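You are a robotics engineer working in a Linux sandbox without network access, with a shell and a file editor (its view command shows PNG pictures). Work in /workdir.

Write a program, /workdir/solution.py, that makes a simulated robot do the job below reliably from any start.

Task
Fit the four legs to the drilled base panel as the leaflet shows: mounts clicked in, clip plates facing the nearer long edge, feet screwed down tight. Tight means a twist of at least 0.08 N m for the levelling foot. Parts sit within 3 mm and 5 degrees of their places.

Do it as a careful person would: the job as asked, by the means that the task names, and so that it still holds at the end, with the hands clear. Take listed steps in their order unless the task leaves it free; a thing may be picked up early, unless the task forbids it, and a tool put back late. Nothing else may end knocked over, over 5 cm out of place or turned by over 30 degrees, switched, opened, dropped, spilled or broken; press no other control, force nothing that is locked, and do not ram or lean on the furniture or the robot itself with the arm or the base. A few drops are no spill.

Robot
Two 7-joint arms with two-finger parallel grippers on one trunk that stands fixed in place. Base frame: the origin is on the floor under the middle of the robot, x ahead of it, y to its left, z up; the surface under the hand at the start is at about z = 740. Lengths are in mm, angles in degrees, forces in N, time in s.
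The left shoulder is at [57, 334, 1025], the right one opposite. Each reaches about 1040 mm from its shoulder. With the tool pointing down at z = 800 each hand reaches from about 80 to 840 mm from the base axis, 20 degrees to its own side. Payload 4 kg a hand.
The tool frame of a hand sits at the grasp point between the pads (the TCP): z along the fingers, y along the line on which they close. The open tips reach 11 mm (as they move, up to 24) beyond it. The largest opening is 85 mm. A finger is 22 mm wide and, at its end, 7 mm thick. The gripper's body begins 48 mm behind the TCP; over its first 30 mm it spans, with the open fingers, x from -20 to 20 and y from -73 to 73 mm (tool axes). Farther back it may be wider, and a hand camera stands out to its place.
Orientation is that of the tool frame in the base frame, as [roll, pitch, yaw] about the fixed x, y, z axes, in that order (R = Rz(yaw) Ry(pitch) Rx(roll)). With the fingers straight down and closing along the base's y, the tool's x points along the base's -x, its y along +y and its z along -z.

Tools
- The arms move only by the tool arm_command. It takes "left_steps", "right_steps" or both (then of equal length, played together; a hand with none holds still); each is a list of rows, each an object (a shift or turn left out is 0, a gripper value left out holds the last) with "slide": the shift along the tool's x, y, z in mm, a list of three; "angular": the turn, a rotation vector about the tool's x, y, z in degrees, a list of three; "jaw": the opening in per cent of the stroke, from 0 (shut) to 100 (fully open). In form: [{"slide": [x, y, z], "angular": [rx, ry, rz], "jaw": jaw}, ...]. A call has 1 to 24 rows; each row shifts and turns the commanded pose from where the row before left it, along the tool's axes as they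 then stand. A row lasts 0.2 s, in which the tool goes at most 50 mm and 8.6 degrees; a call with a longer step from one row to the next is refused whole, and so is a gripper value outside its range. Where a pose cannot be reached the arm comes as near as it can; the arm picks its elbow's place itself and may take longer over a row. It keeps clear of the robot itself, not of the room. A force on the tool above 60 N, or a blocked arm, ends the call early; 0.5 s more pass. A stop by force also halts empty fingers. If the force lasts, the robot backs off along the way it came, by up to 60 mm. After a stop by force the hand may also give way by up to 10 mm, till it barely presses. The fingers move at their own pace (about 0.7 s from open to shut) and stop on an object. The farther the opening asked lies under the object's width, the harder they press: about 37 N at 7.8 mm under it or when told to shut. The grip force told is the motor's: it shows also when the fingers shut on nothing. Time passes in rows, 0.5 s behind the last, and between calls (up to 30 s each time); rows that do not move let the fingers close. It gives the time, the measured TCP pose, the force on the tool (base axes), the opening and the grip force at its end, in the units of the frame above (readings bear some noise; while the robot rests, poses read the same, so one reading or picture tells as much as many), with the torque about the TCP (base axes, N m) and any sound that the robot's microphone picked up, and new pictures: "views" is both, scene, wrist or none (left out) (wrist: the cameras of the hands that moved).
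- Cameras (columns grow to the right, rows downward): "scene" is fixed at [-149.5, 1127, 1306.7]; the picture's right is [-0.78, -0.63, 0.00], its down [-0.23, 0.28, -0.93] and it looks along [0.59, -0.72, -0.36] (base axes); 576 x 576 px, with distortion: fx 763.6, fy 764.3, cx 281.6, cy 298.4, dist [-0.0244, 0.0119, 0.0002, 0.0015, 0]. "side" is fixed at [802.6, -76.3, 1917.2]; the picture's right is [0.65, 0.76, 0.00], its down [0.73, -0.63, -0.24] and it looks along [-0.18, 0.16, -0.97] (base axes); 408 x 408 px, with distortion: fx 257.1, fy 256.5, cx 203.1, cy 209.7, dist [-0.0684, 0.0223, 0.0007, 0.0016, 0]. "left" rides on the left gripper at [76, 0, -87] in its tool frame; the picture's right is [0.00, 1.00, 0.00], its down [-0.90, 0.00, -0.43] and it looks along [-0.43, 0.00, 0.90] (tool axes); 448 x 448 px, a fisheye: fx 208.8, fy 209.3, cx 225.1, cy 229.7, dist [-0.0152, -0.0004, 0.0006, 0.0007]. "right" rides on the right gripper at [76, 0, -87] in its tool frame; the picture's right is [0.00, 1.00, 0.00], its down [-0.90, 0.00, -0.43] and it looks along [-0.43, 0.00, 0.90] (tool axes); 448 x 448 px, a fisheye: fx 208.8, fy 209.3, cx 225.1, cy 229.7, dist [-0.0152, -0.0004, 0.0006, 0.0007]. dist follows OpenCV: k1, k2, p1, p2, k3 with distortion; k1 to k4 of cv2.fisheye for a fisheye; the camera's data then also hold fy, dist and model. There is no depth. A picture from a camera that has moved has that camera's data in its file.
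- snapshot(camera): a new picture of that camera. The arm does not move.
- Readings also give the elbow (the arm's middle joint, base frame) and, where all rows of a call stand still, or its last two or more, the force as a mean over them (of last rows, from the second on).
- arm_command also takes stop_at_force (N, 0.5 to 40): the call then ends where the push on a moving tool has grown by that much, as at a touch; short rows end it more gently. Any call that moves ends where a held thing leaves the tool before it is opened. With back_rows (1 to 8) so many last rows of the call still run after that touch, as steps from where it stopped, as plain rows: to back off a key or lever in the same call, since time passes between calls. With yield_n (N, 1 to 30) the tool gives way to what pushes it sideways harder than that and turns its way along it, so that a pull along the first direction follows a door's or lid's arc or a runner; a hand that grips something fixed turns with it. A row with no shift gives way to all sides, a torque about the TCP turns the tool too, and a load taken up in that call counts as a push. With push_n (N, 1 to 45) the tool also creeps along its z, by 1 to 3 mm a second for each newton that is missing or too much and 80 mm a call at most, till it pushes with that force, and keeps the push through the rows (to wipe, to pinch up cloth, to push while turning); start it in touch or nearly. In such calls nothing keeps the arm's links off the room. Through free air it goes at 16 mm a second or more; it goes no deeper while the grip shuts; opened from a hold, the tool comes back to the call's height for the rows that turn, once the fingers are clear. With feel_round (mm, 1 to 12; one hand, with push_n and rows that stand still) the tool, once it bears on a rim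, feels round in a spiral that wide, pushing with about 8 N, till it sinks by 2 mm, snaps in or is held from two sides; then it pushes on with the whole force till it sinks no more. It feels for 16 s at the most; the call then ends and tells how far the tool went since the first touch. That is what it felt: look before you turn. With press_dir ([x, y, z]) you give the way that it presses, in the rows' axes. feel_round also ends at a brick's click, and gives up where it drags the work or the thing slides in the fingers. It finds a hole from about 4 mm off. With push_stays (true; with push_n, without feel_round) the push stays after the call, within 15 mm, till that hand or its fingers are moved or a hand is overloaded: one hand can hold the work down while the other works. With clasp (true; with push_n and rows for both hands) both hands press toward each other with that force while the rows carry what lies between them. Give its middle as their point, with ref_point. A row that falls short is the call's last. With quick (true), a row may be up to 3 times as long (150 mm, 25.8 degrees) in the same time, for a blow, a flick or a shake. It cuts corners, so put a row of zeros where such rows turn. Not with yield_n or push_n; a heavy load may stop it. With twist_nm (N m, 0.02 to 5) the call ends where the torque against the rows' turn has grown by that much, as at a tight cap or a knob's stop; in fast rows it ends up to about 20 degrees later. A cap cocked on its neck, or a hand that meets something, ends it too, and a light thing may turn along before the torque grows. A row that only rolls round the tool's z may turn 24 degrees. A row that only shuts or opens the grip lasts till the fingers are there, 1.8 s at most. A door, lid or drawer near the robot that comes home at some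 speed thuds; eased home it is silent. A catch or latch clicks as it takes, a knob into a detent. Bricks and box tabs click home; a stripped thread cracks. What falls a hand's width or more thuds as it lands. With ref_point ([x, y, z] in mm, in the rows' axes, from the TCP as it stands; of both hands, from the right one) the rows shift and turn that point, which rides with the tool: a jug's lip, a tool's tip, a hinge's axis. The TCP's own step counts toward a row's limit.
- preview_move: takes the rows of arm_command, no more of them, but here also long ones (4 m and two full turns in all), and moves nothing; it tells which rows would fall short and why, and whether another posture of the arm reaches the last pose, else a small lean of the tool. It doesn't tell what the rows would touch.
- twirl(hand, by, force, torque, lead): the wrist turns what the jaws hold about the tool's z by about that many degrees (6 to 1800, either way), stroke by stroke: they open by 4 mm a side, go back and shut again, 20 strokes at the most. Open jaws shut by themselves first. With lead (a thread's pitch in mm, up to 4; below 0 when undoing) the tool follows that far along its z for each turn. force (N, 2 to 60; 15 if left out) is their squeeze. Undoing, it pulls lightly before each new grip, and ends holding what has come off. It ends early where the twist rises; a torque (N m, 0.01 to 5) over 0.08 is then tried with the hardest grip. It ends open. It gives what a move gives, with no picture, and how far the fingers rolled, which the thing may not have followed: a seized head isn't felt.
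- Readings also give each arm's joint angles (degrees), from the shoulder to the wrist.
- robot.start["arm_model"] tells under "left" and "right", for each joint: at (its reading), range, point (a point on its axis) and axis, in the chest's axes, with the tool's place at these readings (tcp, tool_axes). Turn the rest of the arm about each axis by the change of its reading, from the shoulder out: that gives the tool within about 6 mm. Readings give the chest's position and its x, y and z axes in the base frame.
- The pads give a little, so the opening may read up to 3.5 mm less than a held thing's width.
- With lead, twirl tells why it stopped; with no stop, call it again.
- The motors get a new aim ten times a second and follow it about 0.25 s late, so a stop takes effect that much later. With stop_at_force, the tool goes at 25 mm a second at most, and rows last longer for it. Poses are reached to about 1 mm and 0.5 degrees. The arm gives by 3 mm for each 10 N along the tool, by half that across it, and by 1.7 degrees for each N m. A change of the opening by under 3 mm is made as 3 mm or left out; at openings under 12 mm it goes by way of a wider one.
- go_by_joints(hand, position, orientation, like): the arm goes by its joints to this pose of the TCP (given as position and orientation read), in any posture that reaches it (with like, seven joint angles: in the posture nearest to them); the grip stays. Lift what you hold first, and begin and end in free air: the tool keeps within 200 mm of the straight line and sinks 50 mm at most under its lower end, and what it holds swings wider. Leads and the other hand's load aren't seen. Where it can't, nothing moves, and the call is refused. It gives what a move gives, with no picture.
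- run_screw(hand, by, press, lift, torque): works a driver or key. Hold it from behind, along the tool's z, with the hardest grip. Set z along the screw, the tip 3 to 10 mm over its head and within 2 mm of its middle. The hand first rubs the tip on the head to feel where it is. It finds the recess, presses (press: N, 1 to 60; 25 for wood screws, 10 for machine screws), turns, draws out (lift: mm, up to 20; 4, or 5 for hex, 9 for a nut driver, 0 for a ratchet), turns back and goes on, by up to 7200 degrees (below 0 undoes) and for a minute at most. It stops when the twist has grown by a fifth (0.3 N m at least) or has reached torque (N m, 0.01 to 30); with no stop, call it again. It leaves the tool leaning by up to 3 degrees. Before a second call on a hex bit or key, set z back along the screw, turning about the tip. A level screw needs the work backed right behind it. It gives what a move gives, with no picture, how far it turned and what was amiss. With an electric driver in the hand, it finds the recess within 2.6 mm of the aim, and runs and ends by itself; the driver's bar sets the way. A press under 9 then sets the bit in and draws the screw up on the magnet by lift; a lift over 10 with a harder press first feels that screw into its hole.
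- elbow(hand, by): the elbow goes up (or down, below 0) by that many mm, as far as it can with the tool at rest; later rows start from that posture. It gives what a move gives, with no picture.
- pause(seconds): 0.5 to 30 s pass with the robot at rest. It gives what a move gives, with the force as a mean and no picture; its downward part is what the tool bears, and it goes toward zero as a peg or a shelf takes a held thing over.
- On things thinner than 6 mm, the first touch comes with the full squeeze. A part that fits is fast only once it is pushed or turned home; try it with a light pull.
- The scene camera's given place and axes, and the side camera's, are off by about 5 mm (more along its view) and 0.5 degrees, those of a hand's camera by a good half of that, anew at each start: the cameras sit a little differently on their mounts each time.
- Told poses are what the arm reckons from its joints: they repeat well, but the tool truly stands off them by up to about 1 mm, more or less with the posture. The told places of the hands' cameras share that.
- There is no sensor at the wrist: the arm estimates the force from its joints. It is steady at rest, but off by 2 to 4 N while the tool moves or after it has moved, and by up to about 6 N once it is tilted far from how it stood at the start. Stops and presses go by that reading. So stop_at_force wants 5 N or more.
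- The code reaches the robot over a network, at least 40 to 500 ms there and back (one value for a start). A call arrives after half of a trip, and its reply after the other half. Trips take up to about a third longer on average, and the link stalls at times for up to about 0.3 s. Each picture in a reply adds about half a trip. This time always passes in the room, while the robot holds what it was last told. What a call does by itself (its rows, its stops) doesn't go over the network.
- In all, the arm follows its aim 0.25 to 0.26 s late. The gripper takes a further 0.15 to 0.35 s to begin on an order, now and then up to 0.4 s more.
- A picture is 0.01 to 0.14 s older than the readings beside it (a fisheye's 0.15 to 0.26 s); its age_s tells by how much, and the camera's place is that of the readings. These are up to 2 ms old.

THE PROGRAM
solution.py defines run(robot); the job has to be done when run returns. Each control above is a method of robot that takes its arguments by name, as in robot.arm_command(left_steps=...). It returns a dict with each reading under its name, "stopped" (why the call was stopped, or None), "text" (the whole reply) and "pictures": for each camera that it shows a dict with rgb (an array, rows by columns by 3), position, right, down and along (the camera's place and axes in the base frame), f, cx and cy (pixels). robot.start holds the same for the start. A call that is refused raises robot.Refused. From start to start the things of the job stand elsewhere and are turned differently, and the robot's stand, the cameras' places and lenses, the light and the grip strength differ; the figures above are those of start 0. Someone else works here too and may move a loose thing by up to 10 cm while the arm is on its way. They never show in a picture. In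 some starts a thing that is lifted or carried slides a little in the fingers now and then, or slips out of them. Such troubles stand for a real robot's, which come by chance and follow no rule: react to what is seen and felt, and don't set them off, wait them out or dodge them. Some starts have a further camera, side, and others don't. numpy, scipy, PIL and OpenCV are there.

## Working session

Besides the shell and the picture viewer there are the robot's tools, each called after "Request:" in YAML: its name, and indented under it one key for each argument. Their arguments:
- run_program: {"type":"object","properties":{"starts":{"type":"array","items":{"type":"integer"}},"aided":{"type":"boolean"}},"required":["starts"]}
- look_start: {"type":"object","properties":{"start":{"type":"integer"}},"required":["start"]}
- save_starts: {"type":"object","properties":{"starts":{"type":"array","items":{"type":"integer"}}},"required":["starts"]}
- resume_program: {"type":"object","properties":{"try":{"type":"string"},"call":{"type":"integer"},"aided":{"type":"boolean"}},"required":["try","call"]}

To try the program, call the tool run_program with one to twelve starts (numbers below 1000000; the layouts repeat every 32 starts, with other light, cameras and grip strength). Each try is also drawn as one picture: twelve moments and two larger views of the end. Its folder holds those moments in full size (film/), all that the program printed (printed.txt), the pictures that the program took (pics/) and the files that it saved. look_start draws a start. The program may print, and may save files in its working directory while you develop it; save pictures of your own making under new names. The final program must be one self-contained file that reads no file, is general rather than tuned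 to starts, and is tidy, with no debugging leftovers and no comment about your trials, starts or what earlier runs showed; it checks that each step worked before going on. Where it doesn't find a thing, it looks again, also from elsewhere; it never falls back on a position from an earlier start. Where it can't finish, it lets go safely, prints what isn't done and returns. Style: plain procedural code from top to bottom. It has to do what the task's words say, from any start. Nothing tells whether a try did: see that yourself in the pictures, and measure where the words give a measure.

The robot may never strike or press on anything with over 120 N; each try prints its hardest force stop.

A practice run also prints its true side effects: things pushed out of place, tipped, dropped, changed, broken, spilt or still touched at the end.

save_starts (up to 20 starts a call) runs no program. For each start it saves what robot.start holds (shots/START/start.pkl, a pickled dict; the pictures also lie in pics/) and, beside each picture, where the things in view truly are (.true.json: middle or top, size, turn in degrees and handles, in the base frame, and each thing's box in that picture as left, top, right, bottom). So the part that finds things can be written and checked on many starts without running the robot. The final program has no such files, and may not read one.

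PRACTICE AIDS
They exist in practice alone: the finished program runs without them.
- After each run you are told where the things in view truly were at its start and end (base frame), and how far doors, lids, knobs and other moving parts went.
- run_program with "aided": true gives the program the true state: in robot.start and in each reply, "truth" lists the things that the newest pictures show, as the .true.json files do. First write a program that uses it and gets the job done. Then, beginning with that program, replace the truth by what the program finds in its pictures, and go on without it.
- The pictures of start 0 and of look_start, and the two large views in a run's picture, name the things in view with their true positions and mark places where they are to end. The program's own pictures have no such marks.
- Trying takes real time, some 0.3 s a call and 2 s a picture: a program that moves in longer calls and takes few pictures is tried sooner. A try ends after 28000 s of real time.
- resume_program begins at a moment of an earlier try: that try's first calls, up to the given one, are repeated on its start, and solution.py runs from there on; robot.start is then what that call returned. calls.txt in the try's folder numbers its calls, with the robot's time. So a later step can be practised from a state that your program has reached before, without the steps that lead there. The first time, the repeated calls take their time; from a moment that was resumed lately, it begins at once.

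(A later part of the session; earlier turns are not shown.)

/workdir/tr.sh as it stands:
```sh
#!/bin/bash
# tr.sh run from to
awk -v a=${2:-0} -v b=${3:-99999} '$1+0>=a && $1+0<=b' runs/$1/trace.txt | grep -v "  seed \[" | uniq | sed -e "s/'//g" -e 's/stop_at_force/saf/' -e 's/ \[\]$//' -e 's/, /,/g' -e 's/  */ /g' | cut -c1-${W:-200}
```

Request:
run_program:
  starts: [80,82,51,53,54,55,56,57]
  aided: true

```text
start 80: the program ran to its end; ended at 2186 s after 689 calls; force stops 0; side effects: none; picture: runs/025_start80/film.png
truly, at the start (base frame, mm): leg tube middle [635.0, 274.0, 782.0], turned 82.0 degrees; kickboard clip middle [491.0, 339.0, 748.0], turned -72.0 degrees; leg tube middle [738.0, -409.0, 782.0], turned -147.0 degrees; kickboard clip middle [449.0, -412.0, 748.0], turned -79.0 degrees; leg tube middle [640.0, 384.0, 782.0], turned 3.0 degrees; kickboard clip middle [576.0, 359.0, 748.0], turned 81.0 degrees; leg tube middle [605.0, -487.0, 782.0], turned 19.0 degrees; kickboard clip middle [654.0, -318.0, 748.0], turned 53.0 degrees; leg mount middle [489.0, 242.0, 757.0], turned 155.0 degrees; levelling foot middle [709.0, 271.0, 755.0], turned 48.0 degrees; leg mount middle [463.0, -311.0, 757.0], turned 46.0 degrees; levelling foot middle [774.0, -543.0, 755.0], turned 92.0 degrees; leg mount middle [730.0, 476.0, 757.0], turned 85.0 degrees; levelling foot middle [504.0, 465.0, 755.0], turned -121.0 degrees; leg mount middle [563.0, -302.0, 757.0], turned 162.0 degrees; levelling foot middle [878.0, -338.0, 755.0], turned 82.0 degrees
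truly, at the end (base frame, mm): leg tube middle [516.0, 130.0, 804.0], turned 1.0 degrees; kickboard clip middle [486.0, 341.0, 748.0], turned -76.0 degrees; leg tube middle [693.0, -180.0, 804.0], turned -91.0 degrees; kickboard clip middle [593.0, -161.0, 775.0], turned 71.0 degrees; leg tube middle [692.0, 130.0, 804.0], turned 89.0 degrees; kickboard clip middle [580.0, -9.0, 764.0], turned 51.0 degrees; leg tube middle [517.0, -180.0, 804.0], turned -180.0 degrees; kickboard clip middle [620.0, -176.0, 764.0], turned 86.0 degrees; leg mount middle [516.0, 130.0, 764.0], turned 90.0 degrees; levelling foot middle [709.0, 271.0, 755.0], turned 48.0 degrees; leg mount middle [517.0, -180.0, 764.0], turned -90.0 degrees; levelling foot middle [774.0, -543.0, 755.0], turned 92.0 degrees; leg mount middle [692.0, 130.0, 764.0], turned -90.0 degrees; levelling foot middle [504.0, 465.0, 755.0], turned -121.0 degrees; leg mount middle [693.0, -180.0, 764.0], turned 90.0 degrees; levelling foot middle [878.0, -338.0, 755.0], turned 82.0 degrees
far right leg, mount: the part slipped out of the fingers
near right leg, mount: things are not where they were
far left leg, mount: the part slipped out of the fingers
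near left leg, tube: the part slipped out of the fingers
near left leg, tube: the part slipped out of the fingers
far right leg, clip: the part slipped out of the fingers
far right leg, clip: the part slipped out of the fingers
far right leg, clip: things are not where they were
far right leg, clip: no clip was found that can be gripped
far right leg, clip: no clip was found that can be gripped
far right leg, clip: no clip was found that can be gripped
far right leg, clip: no clip was found that can be gripped
far right leg, clip: no clip was found that can be gripped
far right leg, clip: no clip was found that can be gripped
far right leg, clip: no clip was found that can be gripped
far right leg, clip: no clip was found that can be gripped
far right leg, clip: no clip was found that can be gripped
Not done: clip of the far right leg, clip of the near right leg, clip of the far left leg, clip of the near left leg, foot of the near left leg, foot of the far left leg, foot of the near right leg, foot of the far right leg

start 82: the program ran to its end; ended at 2072 s after 708 calls; force stops 0; side effects: none; picture: runs/025_start82/film.png
truly, at the start (base frame, mm): leg tube middle [892.0, 363.0, 782.0], turned 95.0 degrees; kickboard clip middle [495.0, 601.0, 748.0], turned -56.0 degrees; leg tube middle [597.0, -150.0, 782.0], turned -4.0 degrees; kickboard clip middle [463.0, -307.0, 748.0], turned -118.0 degrees; leg tube middle [752.0, 438.0, 782.0], turned 110.0 degrees; kickboard clip middle [572.0, 514.0, 748.0], turned 85.0 degrees; leg tube middle [652.0, -176.0, 782.0], turned 105.0 degrees; kickboard clip middle [554.0, -271.0, 748.0], turned -107.0 degrees; leg mount middle [466.0, 458.0, 757.0], turned 121.0 degrees; levelling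 foot middle [866.0, 466.0, 755.0], turned 140.0 degrees; leg mount middle [480.0, -159.0, 757.0], turned -87.0 degrees; levelling foot middle [747.0, -174.0, 755.0], turned -49.0 degrees; leg mount middle [589.0, 409.0, 757.0], turned -81.0 degrees; levelling foot middle [675.0, 490.0, 755.0], turned 51.0 degrees; leg mount middle [759.0, -325.0, 757.0], turned 56.0 degrees; levelling foot middle [608.0, -377.0, 755.0], turned 47.0 degrees
truly, at the end (base frame, mm): leg tube middle [517.0, 280.0, 804.0], turned -1.0 degrees; kickboard clip middle [511.0, 281.0, 789.0], turned -92.0 degrees; leg tube middle [693.0, -30.0, 804.0], turned -2.0 degrees; kickboard clip middle [511.0, -30.0, 789.0], turned -91.0 degrees; leg tube middle [693.0, 280.0, 804.0], turned -2.0 degrees; kickboard clip middle [700.0, 280.0, 789.0], turned 88.0 degrees; leg tube middle [517.0, -30.0, 804.0], turned -92.0 degrees; kickboard clip middle [699.0, -30.0, 789.0], turned 91.0 degrees; leg mount middle [693.0, 280.0, 764.0], turned 90.0 degrees; levelling foot middle [517.0, 280.0, 845.0], turned -165.0 degrees; leg mount middle [693.0, -30.0, 764.0], turned -90.0 degrees; levelling foot middle [693.0, -30.0, 845.0], turned 113.0 degrees; leg mount middle [517.0, 280.0, 764.0], turned 90.0 degrees; levelling foot middle [693.0, 280.0, 845.0], turned 77.0 degrees; leg mount middle [517.0, -30.0, 764.0], turned -90.0 degrees; levelling foot middle [517.0, -30.0, 845.0], turned -14.0 degrees
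near left leg, tube: the part slipped out of the fingers
near left leg, tube: the part slipped out of the fingers
far left leg, tube: the part slipped out of the fingers
near left leg, clip: the part slipped out of the fingers
near left leg, foot: the seat for the foot was not seen
near left leg, foot: the part slipped out of the fingers
All four legs are fitted.

start 51: the program ran to its end; ended at 1533 s after 542 calls; force stops 0; side effects: none; picture: runs/025_start51/film.png
truly, at the start (base frame, mm): leg tube middle [700.0, 355.0, 782.0], turned -46.0 degrees; kickboard clip middle [519.0, 539.0, 748.0], turned -41.0 degrees; leg tube middle [628.0, -430.0, 782.0], turned 112.0 degrees; kickboard clip middle [523.0, -388.0, 748.0], turned -145.0 degrees; leg tube middle [764.0, 366.0, 782.0], turned -107.0 degrees; kickboard clip middle [653.0, 470.0, 748.0], turned -121.0 degrees; leg tube middle [722.0, -316.0, 782.0], turned 16.0 degrees; kickboard clip middle [644.0, -330.0, 748.0], turned 88.0 degrees; leg mount middle [519.0, 366.0, 757.0], turned 42.0 degrees; levelling foot middle [606.0, 592.0, 755.0], turned -71.0 degrees; leg mount middle [493.0, -215.0, 757.0], turned 114.0 degrees; levelling foot middle [845.0, -169.0, 755.0], turned -85.0 degrees; leg mount middle [627.0, 344.0, 757.0], turned -92.0 degrees; levelling foot middle [791.0, 490.0, 755.0], turned 166.0 degrees; leg mount middle [590.0, -191.0, 757.0], turned 169.0 degrees; levelling foot middle [729.0, -197.0, 755.0], turned -158.0 degrees
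truly, at the end (base frame, mm): leg tube middle [567.0, 230.0, 804.0], turned 179.0 degrees; kickboard clip middle [561.0, 230.0, 789.0], turned -91.0 degrees; leg tube middle [567.0, -80.0, 804.0], turned -91.0 degrees; kickboard clip middle [561.0, -80.0, 789.0], turned -91.0 degrees; leg tube middle [743.0, 230.0, 804.0], turned -92.0 degrees; kickboard clip middle [750.0, 231.0, 789.0], turned 94.0 degrees; leg tube middle [744.0, -80.0, 804.0], turned 0.0 degrees; kickboard clip middle [749.0, -79.0, 789.0], turned 96.0 degrees; leg mount middle [743.0, 230.0, 764.0], turned 90.0 degrees; levelling foot middle [567.0, 230.0, 845.0], turned -14.0 degrees; leg mount middle [743.0, -80.0, 764.0], turned 90.0 degrees; levelling foot middle [744.0, -80.0, 845.0], turned 85.0 degrees; leg mount middle [567.0, 230.0, 764.0], turned 90.0 degrees; levelling foot middle [743.0, 230.0, 845.0], turned -112.0 degrees; leg mount middle [567.0, -80.0, 764.0], turned -89.0 degrees; levelling foot middle [567.0, -80.0, 845.0], turned -129.0 degrees
near right leg, mount: the part slipped out of the fingers
near right leg, mount: the part slipped out of the fingers
far left leg, foot: the part slipped out of the fingers
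far left leg, foot: the part slipped out of the fingers
All four legs are fitted.

start 53: the program ran to its end; ended at 1773 s after 627 calls; force stops 0; side effects: none; picture: runs/025_start53/film.png
truly, at the start (base frame, mm): leg tube middle [726.0, 396.0, 782.0], turned 84.0 degrees; kickboard clip middle [500.0, 422.0, 748.0], turned -94.0 degrees; leg tube middle [552.0, -278.0, 782.0], turned 36.0 degrees; kickboard clip middle [476.0, -380.0, 748.0], turned -71.0 degrees; leg tube middle [804.0, 353.0, 782.0], turned 37.0 degrees; kickboard clip middle [719.0, 332.0, 748.0], turned 12.0 degrees; leg tube middle [819.0, -235.0, 782.0], turned 43.0 degrees; kickboard clip middle [622.0, -332.0, 748.0], turned 68.0 degrees; leg mount middle [460.0, 318.0, 757.0], turned -95.0 degrees; levelling foot middle [767.0, 495.0, 755.0], turned -91.0 degrees; leg mount middle [468.0, -284.0, 757.0], turned -80.0 degrees; levelling foot middle [653.0, -451.0, 755.0], turned 92.0 degrees; leg mount middle [586.0, 317.0, 757.0], turned 102.0 degrees; levelling foot middle [621.0, 439.0, 755.0], turned 176.0 degrees; leg mount middle [475.0, -471.0, 757.0], turned 67.0 degrees; levelling foot middle [763.0, -327.0, 755.0], turned -161.0 degrees
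truly, at the end (base frame, mm): leg tube middle [693.0, 180.0, 804.0], turned 178.0 degrees; kickboard clip middle [511.0, 180.0, 789.0], turned -88.0 degrees; leg tube middle [517.0, -130.0, 804.0], turned 178.0 degrees; kickboard clip middle [511.0, -130.0, 789.0], turned -90.0 degrees; leg tube middle [517.0, 180.0, 804.0], turned -92.0 degrees; kickboard clip middle [699.0, 180.0, 789.0], turned 90.0 degrees; leg tube middle [693.0, -130.0, 804.0], turned 88.0 degrees; kickboard clip middle [700.0, -130.0, 789.0], turned 91.0 degrees; leg mount middle [517.0, 180.0, 764.0], turned 90.0 degrees; levelling foot middle [517.0, 180.0, 845.0], turned -20.0 degrees; leg mount middle [517.0, -130.0, 764.0], turned -90.0 degrees; levelling foot middle [517.0, -130.0, 845.0], turned 46.0 degrees; leg mount middle [693.0, 180.0, 764.0], turned 90.0 degrees; levelling foot middle [693.0, 180.0, 845.0], turned -162.0 degrees; leg mount middle [693.0, -130.0, 764.0], turned 90.0 degrees; levelling foot middle [693.0, -130.0, 845.0], turned 76.0 degrees
far right leg, mount: the part slipped out of the fingers
near right leg, mount: the part slipped out of the fingers
near left leg, tube: the part slipped out of the fingers
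far left leg, tube: the part slipped out of the fingers
near right leg, clip: the part slipped out of the fingers
near left leg, foot: the part slipped out of the fingers
far left leg, foot: the part slipped out of the fingers
All four legs are fitted.

start 54: the program ran to its end; ended at 1845 s after 554 calls; force stops 0; side effects: none; picture: runs/025_start54/film.png
truly, at the start (base frame, mm): leg tube middle [663.0, 265.0, 782.0], turned -33.0 degrees; kickboard clip middle [530.0, 387.0, 748.0], turned -78.0 degrees; leg tube middle [751.0, -386.0, 782.0], turned 152.0 degrees; kickboard clip middle [462.0, -459.0, 748.0], turned -66.0 degrees; leg tube middle [786.0, 341.0, 782.0], turned 144.0 degrees; kickboard clip middle [481.0, 271.0, 748.0], turned 131.0 degrees; leg tube middle [509.0, -526.0, 782.0], turned 174.0 degrees; kickboard clip middle [667.0, -432.0, 748.0], turned -128.0 degrees; leg mount middle [492.0, 500.0, 757.0], turned 21.0 degrees; levelling foot middle [793.0, 264.0, 755.0], turned -114.0 degrees; leg mount middle [485.0, -333.0, 757.0], turned -79.0 degrees; levelling foot middle [859.0, -354.0, 755.0], turned 104.0 degrees; leg mount middle [576.0, 252.0, 757.0], turned -7.0 degrees; levelling foot middle [688.0, 393.0, 755.0], turned 120.0 degrees; leg mount middle [692.0, -310.0, 757.0], turned -92.0 degrees; levelling foot middle [743.0, -526.0, 755.0], turned 175.0 degrees
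truly, at the end (base frame, mm): leg tube middle [517.0, 130.0, 804.0], turned 178.0 degrees; kickboard clip middle [511.0, 130.0, 789.0], turned -88.0 degrees; leg tube middle [693.0, -180.0, 804.0], turned -92.0 degrees; kickboard clip middle [511.0, -180.0, 789.0], turned -91.0 degrees; leg tube middle [693.0, 130.0, 804.0], turned 178.0 degrees; kickboard clip middle [700.0, 130.0, 789.0], turned 90.0 degrees; leg tube middle [517.0, -180.0, 804.0], turned -2.0 degrees; kickboard clip middle [700.0, -180.0, 789.0], turned 90.0 degrees; leg mount middle [693.0, 130.0, 764.0], turned 90.0 degrees; levelling foot middle [693.0, 130.0, 845.0], turned 4.0 degrees; leg mount middle [693.0, -180.0, 764.0], turned -90.0 degrees; levelling foot middle [693.0, -180.0, 845.0], turned 35.0 degrees; leg mount middle [517.0, 130.0, 764.0], turned 90.0 degrees; levelling foot middle [517.0, 130.0, 845.0], turned 28.0 degrees; leg mount middle [517.0, -180.0, 764.0], turned 90.0 degrees; levelling foot middle [517.0, -180.0, 845.0], turned 129.0 degrees
far left leg, tube: the part slipped out of the fingers
near right leg, tube: the part slipped out of the fingers
near left leg, foot: the part slipped out of the fingers
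far right leg, foot: the part slipped out of the fingers
All four legs are fitted.

start 55: the program ran to its end; ended at 1578 s after 697 calls; force stops 0; side effects: wl tube0 on the floor; picture: runs/025_start55/film.png
truly, at the start (base frame, mm): leg tube middle [425.0, 227.0, 782.0], turned -130.0 degrees; kickboard clip middle [469.0, 526.0, 748.0], turned 171.0 degrees; leg tube middle [718.0, -199.0, 782.0], turned 132.0 degrees; kickboard clip middle [463.0, -291.0, 748.0], turned -96.0 degrees; leg tube middle [733.0, 410.0, 782.0], turned -140.0 degrees; kickboard clip middle [657.0, 466.0, 748.0], turned 114.0 degrees; leg tube middle [881.0, -126.0, 782.0], turned -111.0 degrees; kickboard clip middle [591.0, -281.0, 748.0], turned 117.0 degrees; leg mount middle [459.0, 424.0, 757.0], turned -53.0 degrees; levelling foot middle [742.0, 517.0, 755.0], turned 155.0 degrees; leg mount middle [462.0, -175.0, 757.0], turned 127.0 degrees; levelling foot middle [649.0, -408.0, 755.0], turned 175.0 degrees; leg mount middle [598.0, 614.0, 757.0], turned 116.0 degrees; levelling foot middle [555.0, 419.0, 755.0], turned -145.0 degrees; leg mount middle [643.0, -152.0, 757.0], turned -74.0 degrees; levelling foot middle [693.0, -295.0, 755.0], turned -136.0 degrees
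truly, at the end (base frame, mm): leg tube middle [193.0, 179.0, 17.0], turned 53.0 degrees; kickboard clip middle [469.0, 526.0, 748.0], turned 171.0 degrees; leg tube middle [518.0, -30.0, 804.0], turned 0.0 degrees; kickboard clip middle [463.0, -291.0, 748.0], turned -96.0 degrees; leg tube middle [516.0, 279.0, 804.0], turned 90.0 degrees; kickboard clip middle [657.0, 466.0, 748.0], turned 114.0 degrees; leg tube middle [692.0, 280.0, 804.0], turned 179.0 degrees; kickboard clip middle [591.0, -281.0, 748.0], turned 117.0 degrees; leg mount middle [517.0, 280.0, 764.0], turned 90.0 degrees; levelling foot middle [742.0, 517.0, 755.0], turned 155.0 degrees; leg mount middle [694.0, -30.0, 764.0], turned 90.0 degrees; levelling foot middle [649.0, -408.0, 755.0], turned 175.0 degrees; leg mount middle [693.0, 280.0, 764.0], turned -90.0 degrees; levelling foot middle [555.0, 419.0, 755.0], turned -145.0 degrees; leg mount middle [518.0, -30.0, 764.0], turned 90.0 degrees; levelling foot middle [693.0, -295.0, 755.0], turned -136.0 degrees
far left leg, mount: the part slipped out of the fingers
near left leg, tube: the part slipped out of the fingers
far left leg, tube: the fingers met something on the way to the tube
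near right leg, tube: the part slipped out of the fingers
far right leg, tube: no tube was found that can be gripped
far right leg, tube: no tube was found that can be gripped
far right leg, tube: no tube was found that can be gripped
far right leg, tube: no tube was found that can be gripped
far right leg, tube: no tube was found that can be gripped
far right leg, tube: no tube was found that can be gripped
far right leg, tube: no tube was found that can be gripped
far right leg, tube: no tube was found that can be gripped
far right leg, tube: no tube was found that can be gripped
far right leg, tube: no tube was found that can be gripped
far right leg, tube: no tube was found that can be gripped
far right leg, tube: no tube was found that can be gripped
Not done: tube of the far right leg, clip of the far right leg, clip of the near right leg, clip of the far left leg, clip of the near left leg, foot of the near left leg, foot of the far left leg, foot of the near right leg, foot of the far right leg

start 56: the program ran to its end; ended at 1615 s after 548 calls; force stops 0; side effects: none; picture: runs/025_start56/film.png
truly, at the start (base frame, mm): leg tube middle [697.0, 408.0, 782.0], turned 89.0 degrees; kickboard clip middle [454.0, 489.0, 748.0], turned 176.0 degrees; leg tube middle [488.0, -201.0, 782.0], turned -95.0 degrees; kickboard clip middle [450.0, -283.0, 748.0], turned -74.0 degrees; leg tube middle [670.0, 318.0, 782.0], turned -105.0 degrees; kickboard clip middle [526.0, 502.0, 748.0], turned 103.0 degrees; leg tube middle [628.0, -217.0, 782.0], turned -123.0 degrees; kickboard clip middle [558.0, -287.0, 748.0], turned 115.0 degrees; leg mount middle [470.0, 373.0, 757.0], turned 109.0 degrees; levelling foot middle [585.0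, 344.0, 755.0], turned -49.0 degrees; leg mount middle [523.0, -440.0, 757.0], turned 107.0 degrees; levelling foot middle [720.0, -369.0, 755.0], turned -61.0 degrees; leg mount middle [668.0, 533.0, 757.0], turned -40.0 degrees; levelling foot middle [539.0, 603.0, 755.0], turned -13.0 degrees; leg mount middle [606.0, -383.0, 757.0], turned 96.0 degrees; levelling foot middle [726.0, -286.0, 755.0], turned -175.0 degrees
truly, at the end (base frame, mm): leg tube middle [517.0, 230.0, 804.0], turned -92.0 degrees; kickboard clip middle [699.0, 230.0, 789.0], turned 90.0 degrees; leg tube middle [693.0, -80.0, 804.0], turned -92.0 degrees; kickboard clip middle [510.0, -80.0, 789.0], turned -91.0 degrees; leg tube middle [693.0, 230.0, 804.0], turned 178.0 degrees; kickboard clip middle [511.0, 230.0, 789.0], turned -89.0 degrees; leg tube middle [517.0, -80.0, 804.0], turned -2.0 degrees; kickboard clip middle [699.0, -80.0, 789.0], turned 89.0 degrees; leg mount middle [517.0, 230.0, 764.0], turned -90.0 degrees; levelling foot middle [693.0, 230.0, 845.0], turned -48.0 degrees; leg mount middle [517.0, -80.0, 764.0], turned -90.0 degrees; levelling foot middle [517.0, -80.0, 845.0], turned 173.0 degrees; leg mount middle [693.0, 230.0, 764.0], turned 90.0 degrees; levelling foot middle [517.0, 230.0, 845.0], turned 15.0 degrees; leg mount middle [693.0, -80.0, 764.0], turned -90.0 degrees; levelling foot middle [693.0, -80.0, 845.0], turned 79.0 degrees
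far right leg, mount: the part slipped out of the fingers
near right leg, mount: the part slipped out of the fingers
near right leg, mount: the fingers met something on the way to the mount
far left leg, clip: the part slipped out of the fingers
far left leg, foot: the part slipped out of the fingers
far left leg, foot: the part slipped out of the fingers
All four legs are fitted.

start 57: the program ran to its end; ended at 2130 s after 779 calls; force stops 0; side effects: none; picture: runs/025_start57/film.png
truly, at the start (base frame, mm): leg tube middle [715.0, 354.0, 782.0], turned 77.0 degrees; kickboard clip middle [483.0, 482.0, 748.0], turned -106.0 degrees; leg tube middle [667.0, -446.0, 782.0], turned -78.0 degrees; kickboard clip middle [477.0, -371.0, 748.0], turned -83.0 degrees; leg tube middle [674.0, 437.0, 782.0], turned 20.0 degrees; kickboard clip middle [578.0, 462.0, 748.0], turned 143.0 degrees; leg tube middle [766.0, -363.0, 782.0], turned -77.0 degrees; kickboard clip middle [721.0, -197.0, 748.0], turned 12.0 degrees; leg mount middle [469.0, 348.0, 757.0], turned -78.0 degrees; levelling foot middle [695.0, 544.0, 755.0], turned 38.0 degrees; leg mount middle [472.0, -233.0, 757.0], turned -61.0 degrees; levelling foot middle [904.0, -233.0, 755.0], turned 106.0 degrees; leg mount middle [625.0, 357.0, 757.0], turned -152.0 degrees; levelling foot middle [843.0, 391.0, 755.0], turned 77.0 degrees; leg mount middle [691.0, -322.0, 757.0], turned 10.0 degrees; levelling foot middle [570.0, -397.0, 755.0], turned 81.0 degrees
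truly, at the end (base frame, mm): leg tube middle [694.0, 230.0, 804.0], turned -90.0 degrees; kickboard clip middle [512.0, 230.0, 789.0], turned -90.0 degrees; leg tube middle [518.0, -80.0, 804.0], turned 90.0 degrees; kickboard clip middle [511.0, -79.0, 789.0], turned -90.0 degrees; leg tube middle [518.0, 230.0, 804.0], turned -92.0 degrees; kickboard clip middle [701.0, 229.0, 789.0], turned 89.0 degrees; leg tube middle [694.0, -80.0, 804.0], turned -1.0 degrees; kickboard clip middle [699.0, -80.0, 789.0], turned 90.0 degrees; leg mount middle [518.0, 230.0, 764.0], turned -90.0 degrees; levelling foot middle [598.0, 319.0, 757.0], turned -87.0 degrees; leg mount middle [693.0, -80.0, 764.0], turned -90.0 degrees; levelling foot middle [904.0, -233.0, 755.0], turned 106.0 degrees; leg mount middle [694.0, 230.0, 764.0], turned -90.0 degrees; levelling foot middle [518.0, 230.0, 845.0], turned -51.0 degrees; leg mount middle [517.0, -80.0, 764.0], turned 90.0 degrees; levelling foot middle [570.0, -397.0, 755.0], turned 81.0 degrees
far left leg, mount: the part slipped out of the fingers
near left leg, tube: the part slipped out of the fingers
near left leg, tube: the part slipped out of the fingers
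near left leg, foot: the part slipped out of the fingers
near left leg, foot: the part slipped out of the fingers
near left leg, foot: things are not where they were
far left leg, foot: no foot was found that can be gripped
far left leg, foot: no foot was found that can be gripped
far left leg, foot: no foot was found that can be gripped
far left leg, foot: no foot was found that can be gripped
far left leg, foot: no foot was found that can be gripped
far left leg, foot: no foot was found that can be gripped
far left leg, foot: no foot was found that can be gripped
far left leg, foot: no foot was found that can be gripped
far left leg, foot: no foot was found that can be gripped
far left leg, foot: no foot was found that can be gripped
far left leg, foot: no foot was found that can be gripped
far left leg, foot: no foot was found that can be gripped
Not done: foot of the far left leg, foot of the near right leg, foot of the far right leg
```

```bash
cd /workdir; echo 55; W=210 ./tr.sh 025_start55 | grep -E "DROP|PRINT|plan |SHORT|pick tube|stopped in|things|carry" | sed -e 's/\[(f.*(t,/ (t,/' | awk '$1>330 && $1<640' ; echo 51; W=210 ./tr.sh 025_start51 | grep -A22 -E "step clip far .* 0" | grep -vE "seed|carry|^--" | cut -c1-190; grep "plate" runs/025_start51/trace.txt
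```

```text
55
 330.6 plan direct 9.7 left tube [424.5,227.5,739.5] y52.0 t[0.0,0.0] w 34 pitch 0 open 54 pick [425. 227. 815. 127. -0. 0. 0.] goal [518. 281. 837. 75. 0. 0. 0.] lean 0
 338.6 #38 pick tube [424.5,227.5,739.5] y52.0 t[0.0,0.0] -> [425.2,227.5,739.5] y50.7 t[0.0,0.0] 0.9
 345.9 carry 9 rows z [103,108,129,129,130,130,130,130,129]
 348.8 DROP tube 5 [516.8,282.2,792.5] y19.4 t[0.0,0.3]
 348.8 PRINT near left leg,tube: the part slipped out of the fingers
 386.1 things 15  (t,733,411)]
 420.6 things 15  (t,718,-199)]
 420.6 plan direct 10.4 left tube [733.1,411.2,739.4] y40.9 t[-0.0,0.0] w 34 pitch 0 open 54 pick [733. 411. 815. 176. -0. -0. -0.] goal [518. 281. 837. 45. 0. 0. 0.] lean 0
 434.6 #52 pick tube [733.1,411.2,739.4] y40.9 t[-0.0,0.0] -> [733.3,411.2,739.4] y40.1 t[0.0,0.0] 0.9
 442.4 carry 21 rows z [87,87,87,87,103,103,103]
 465.1 plan staging 11.1 right tube [880.0,-124.8,739.6] y-22.3 t[-0.0,-0.0] w 34 pitch 35 open 54 pick [ 876. -128. 819. -142. 21. -28. 0.] goal [ 569. 104. 835. -172. 5. -35. 0.] lean 0
 478.9 #55 pick tube [880.0,-124.8,739.6] y-22.3 t[-0.0,-0.0] -> [880.9,-124.9,739.7] y-44.6 t[-0.0,-0.0] 0.97
 485.3 r {saf: 12} [876.2,-127.1,828.4] [180.0,-34.8,15.6] F [-2.4,1.9,-2.1] gap 54.3 q4 50.5 q7 5.4 [stopped in row 6 (right hand): the force on the tool changed by as much as was asked; the commanded pose now
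 485.3 PRINT far left leg,tube: the fingers met something on the way to the tube
 526.8 things 15  (t,719,-198),(c,469,-292)]
 559.9 things 15  (t,719,-198),(c,469,-292),(f,741,518),(f,554,419),(c,650,464),(c,467,519)]
 559.9 plan staging 12.9 right tube [880.2,-124.0,739.7] y-15.8 t[-0.0,-0.0] w 34 pitch 30 open 54 pick [ 877. -127. 818. -316. 21. -22. 0.] goal [570. 106. 834. -16. -8. -29. -0.] lean 0
 579.2 #69 pick tube [880.2,-124.0,739.7] y-15.8 t[-0.0,-0.0] -> [879.3,-126.6,739.6] y-14.9 t[-0.0,-0.0] 0.84
 586.9 carry 51 rows z [282,114,114,108,108,109,120]
 610.6 plan direct 8.7 left tube [574.7,104.5,755.6] y-76.1 t[-0.0,0.0] w 34 pitch 0 open 54 pick [575. 104. 831. 134. -0. -0. -0.] goal [693. 282. 837. 120. 0. 0. 0.] lean 0
 622.0 #71 pick tube [574.7,104.5,755.6] y-76.1 t[-0.0,0.0] -> [572.9,106.6,755.5] y-79.6 t[0.0,0.0] 0.97
 629.2 carry 13 rows z [102,102,102,107,102,106,106]
51
 607.2 step clip far right 0
 607.2 plan direct 15.0 right clip [637.2,-330.3,739.9] y-1.5 t[-0.0,0.0] w 42.5 pitch 5 open 62.5 pick [ 636. -330. 768. -182. -0. -5. -0.] goal [ 742. -80. 808. -180. -0. -5. -0.] lean 0
 610.7 #66 pick clip [637.2,-330.3,739.9] y-1.5 t[-0.0,0.0] -> [637.5,-329.6,739.9] y-1.7 t[-0.0,0.0] 0.73
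 618.3 r {saf: 12} [635.9,-329.3,767.3] [-179.9,-4.9,-1.9] F [-0.5,1.9,1.9] gap 62.4 q4 83.7 q7 -5.1
 624.9 #67 aim
 624.9 hold clip [1.0,0.0,-27.8] y-179.8 t[-5.0,-0.1] -> [0.9,0.5,-27.4] y180.0 t[-5.0,-0.1] 0.76
 624.9 seat clip [-0.11 -0.52 5.5 ] 0.9062606708578215
 628.3 r {saf: 8} [742.0,-79.9,876.7] [-179.8,-5.0,0.3] F [-0.2,2.6,1.2] gap 42.4 q4 24.4 q7 -20.5
 630.5 r {push_n: 8} [742.0,-79.9,855.0] [-179.8,-5.0,0.3] F [-0.3,3.0,1.5] gap 42.4 q4 27.7 q7 -20.6
 630.5 at [0.2,0.1,71.8] y0.3 t[0.0,-0.1]
 635.9 r {push_n: 8} [742.6,-79.8,808.9] [-179.8,-5.1,0.3] F [-3.6,1.1,7.9] gap 42.4 q4 32.2 q7 -20.9
 635.9 at [0.8,0.2,25.7] y0.3 t[-0.1,-0.1]
 640.7 step clip far right 1
 644.4 #68 check
 644.4 plate 1.5000000000000002 1.0684252
 644.4 step clip near right 0
 644.4 plan direct 11.8 right clip [525.7,-393.8,740.1] y124.8 t[0.0,0.0] w 42.5 pitch 0 open 62.5 pick [ 526. -394. 768. -55. -0. 0. 0.] goal [568. -80. 809. -0. 0. 0. 0.] lean 0
 649.6 #69 pick clip [525.7,-393.8,740.1] y124.8 t[0.0,0.0] -> [526.0,-393.6,740.2] y124.1 t[0.0,0.0] 0.81
 656.9 r {saf: 12} [526.1,-393.3,767.5] [179.8,0.0,124.0] F [0.6,2.5,1.6] gap 63.2 q4 100.8 q7 106.8
 664.4 #70 aim
 664.4 hold clip [0.1,-0.1,-27.5] y-179.9 t[0.0,0.2] -> [-0.1,0.4,-27.9] y-179.9 t[-0.0,0.2] 0.68
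 682.8 step clip far left 0
 682.8 plan direct 12.5 left clip [657.6,467.1,740.7] y148.8 t[-0.0,-0.0] w 42.5 pitch 0 open 62.5 pick [658. 467. 768. 329. 0. -0. 0.] goal [743. 230. 808. 180. 0. 0. 0.] lean 0
 695.5 #72 pick clip [657.6,467.1,740.7] y148.8 t[-0.0,-0.0] -> [657.8,467.4,740.6] y148.8 t[-0.0,-0.0] 0.75
 703.5 l {saf: 12} [658.0,467.4,767.7] [180.0,0.3,148.7] F [2.0,-0.6,-1.1] gap 62.4 q4 68.2 q7 -115.8
 712.4 #73 aim
 712.4 hold clip [-0.3,0.0,-27.8] y-179.9 t[0.3,-0.0] -> [0.3,-0.5,-27.8] y-179.9 t[0.3,-0.0] 0.72
 712.4 seat clip [0.04 0.52 5.5 ] 0.9687759593547892
 715.9 l {saf: 8} [743.2,230.1,876.9] [-179.8,0.6,-0.4] F [0.3,-0.1,-0.5] gap 42.4 q4 28.9 q7 -8.2
 718.1 l {push_n: 8} [743.4,230.0,849.0] [-179.8,0.6,-0.4] F [0.1,0.6,-0.5] gap 42.4 q4 32.3 q7 -8.3
 718.1 at [-0.5,-0.0,65.6] y-0.2 t[0.3,-0.2]
 723.5 l {push_n: 8} [744.3,229.8,809.7] [-179.9,0.4,-0.5] F [-0.4,0.0,7.5] gap 42.4 q4 35.7 q7 -8.2
 723.5 at [0.5,-0.3,26.3] y-0.3 t[0.1,-0.1]
 728.2 step clip far left 1
 730.5 #74 check
 730.5 plate -4.0 0.8001991
 738.2 l {saf: 12} [743.1,230.4,808.5] [180.0,-0.2,-4.2] F [0.4,0.4,1.2] gap 63.2 q4 38.1 q7 -4.7
 741.0 l {saf: 15} [743.2,230.6,808.5] [-180.0,-0.2,0.0] F [0.4,-0.4,0.1] gap 42.4 q4 38.1 q7 -8.5
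 743.2 l {push_n: 8} [743.9,230.5,808.3] [-180.0,-0.4,0.0] F [-1.4,0.4,7.4] gap 42.4 q4 38.1 q7 -8.6
 743.2 at [0.8,-0.1,24.8] y0.2 t[-0.2,-0.0]
 748.6 l {push_n: 8} [743.9,230.5,808.3] [-180.0,-0.4,0.0] F [-1.5,0.4,7.4] gap 42.4 q4 38.3 q7 -8.6
 748.6 at [0.8,-0.1,24.8] y0.2 t[-0.2,-0.0]
 753.4 step clip far left 2
 644.4 plate 1.5000000000000002 1.0684252
 682.8 plate 0.0 0.8585464
 730.5 plate -4.0 0.8001991
 757.3 plate 2.5 0.8870216
 796.0 plate 1.0 0.94525975
 952.5 plate after foot -1.0 0.89830357
 981.4 plate after foot 4.0 0.8897924
1031.2 plate after foot 3.0000000000000004 0.8523041
1204.2 plate after foot 0.0 0.633498
1359.2 plate after foot -1.0 0.8867583
1528.8 plate after foot 5.5 0.8793617
```

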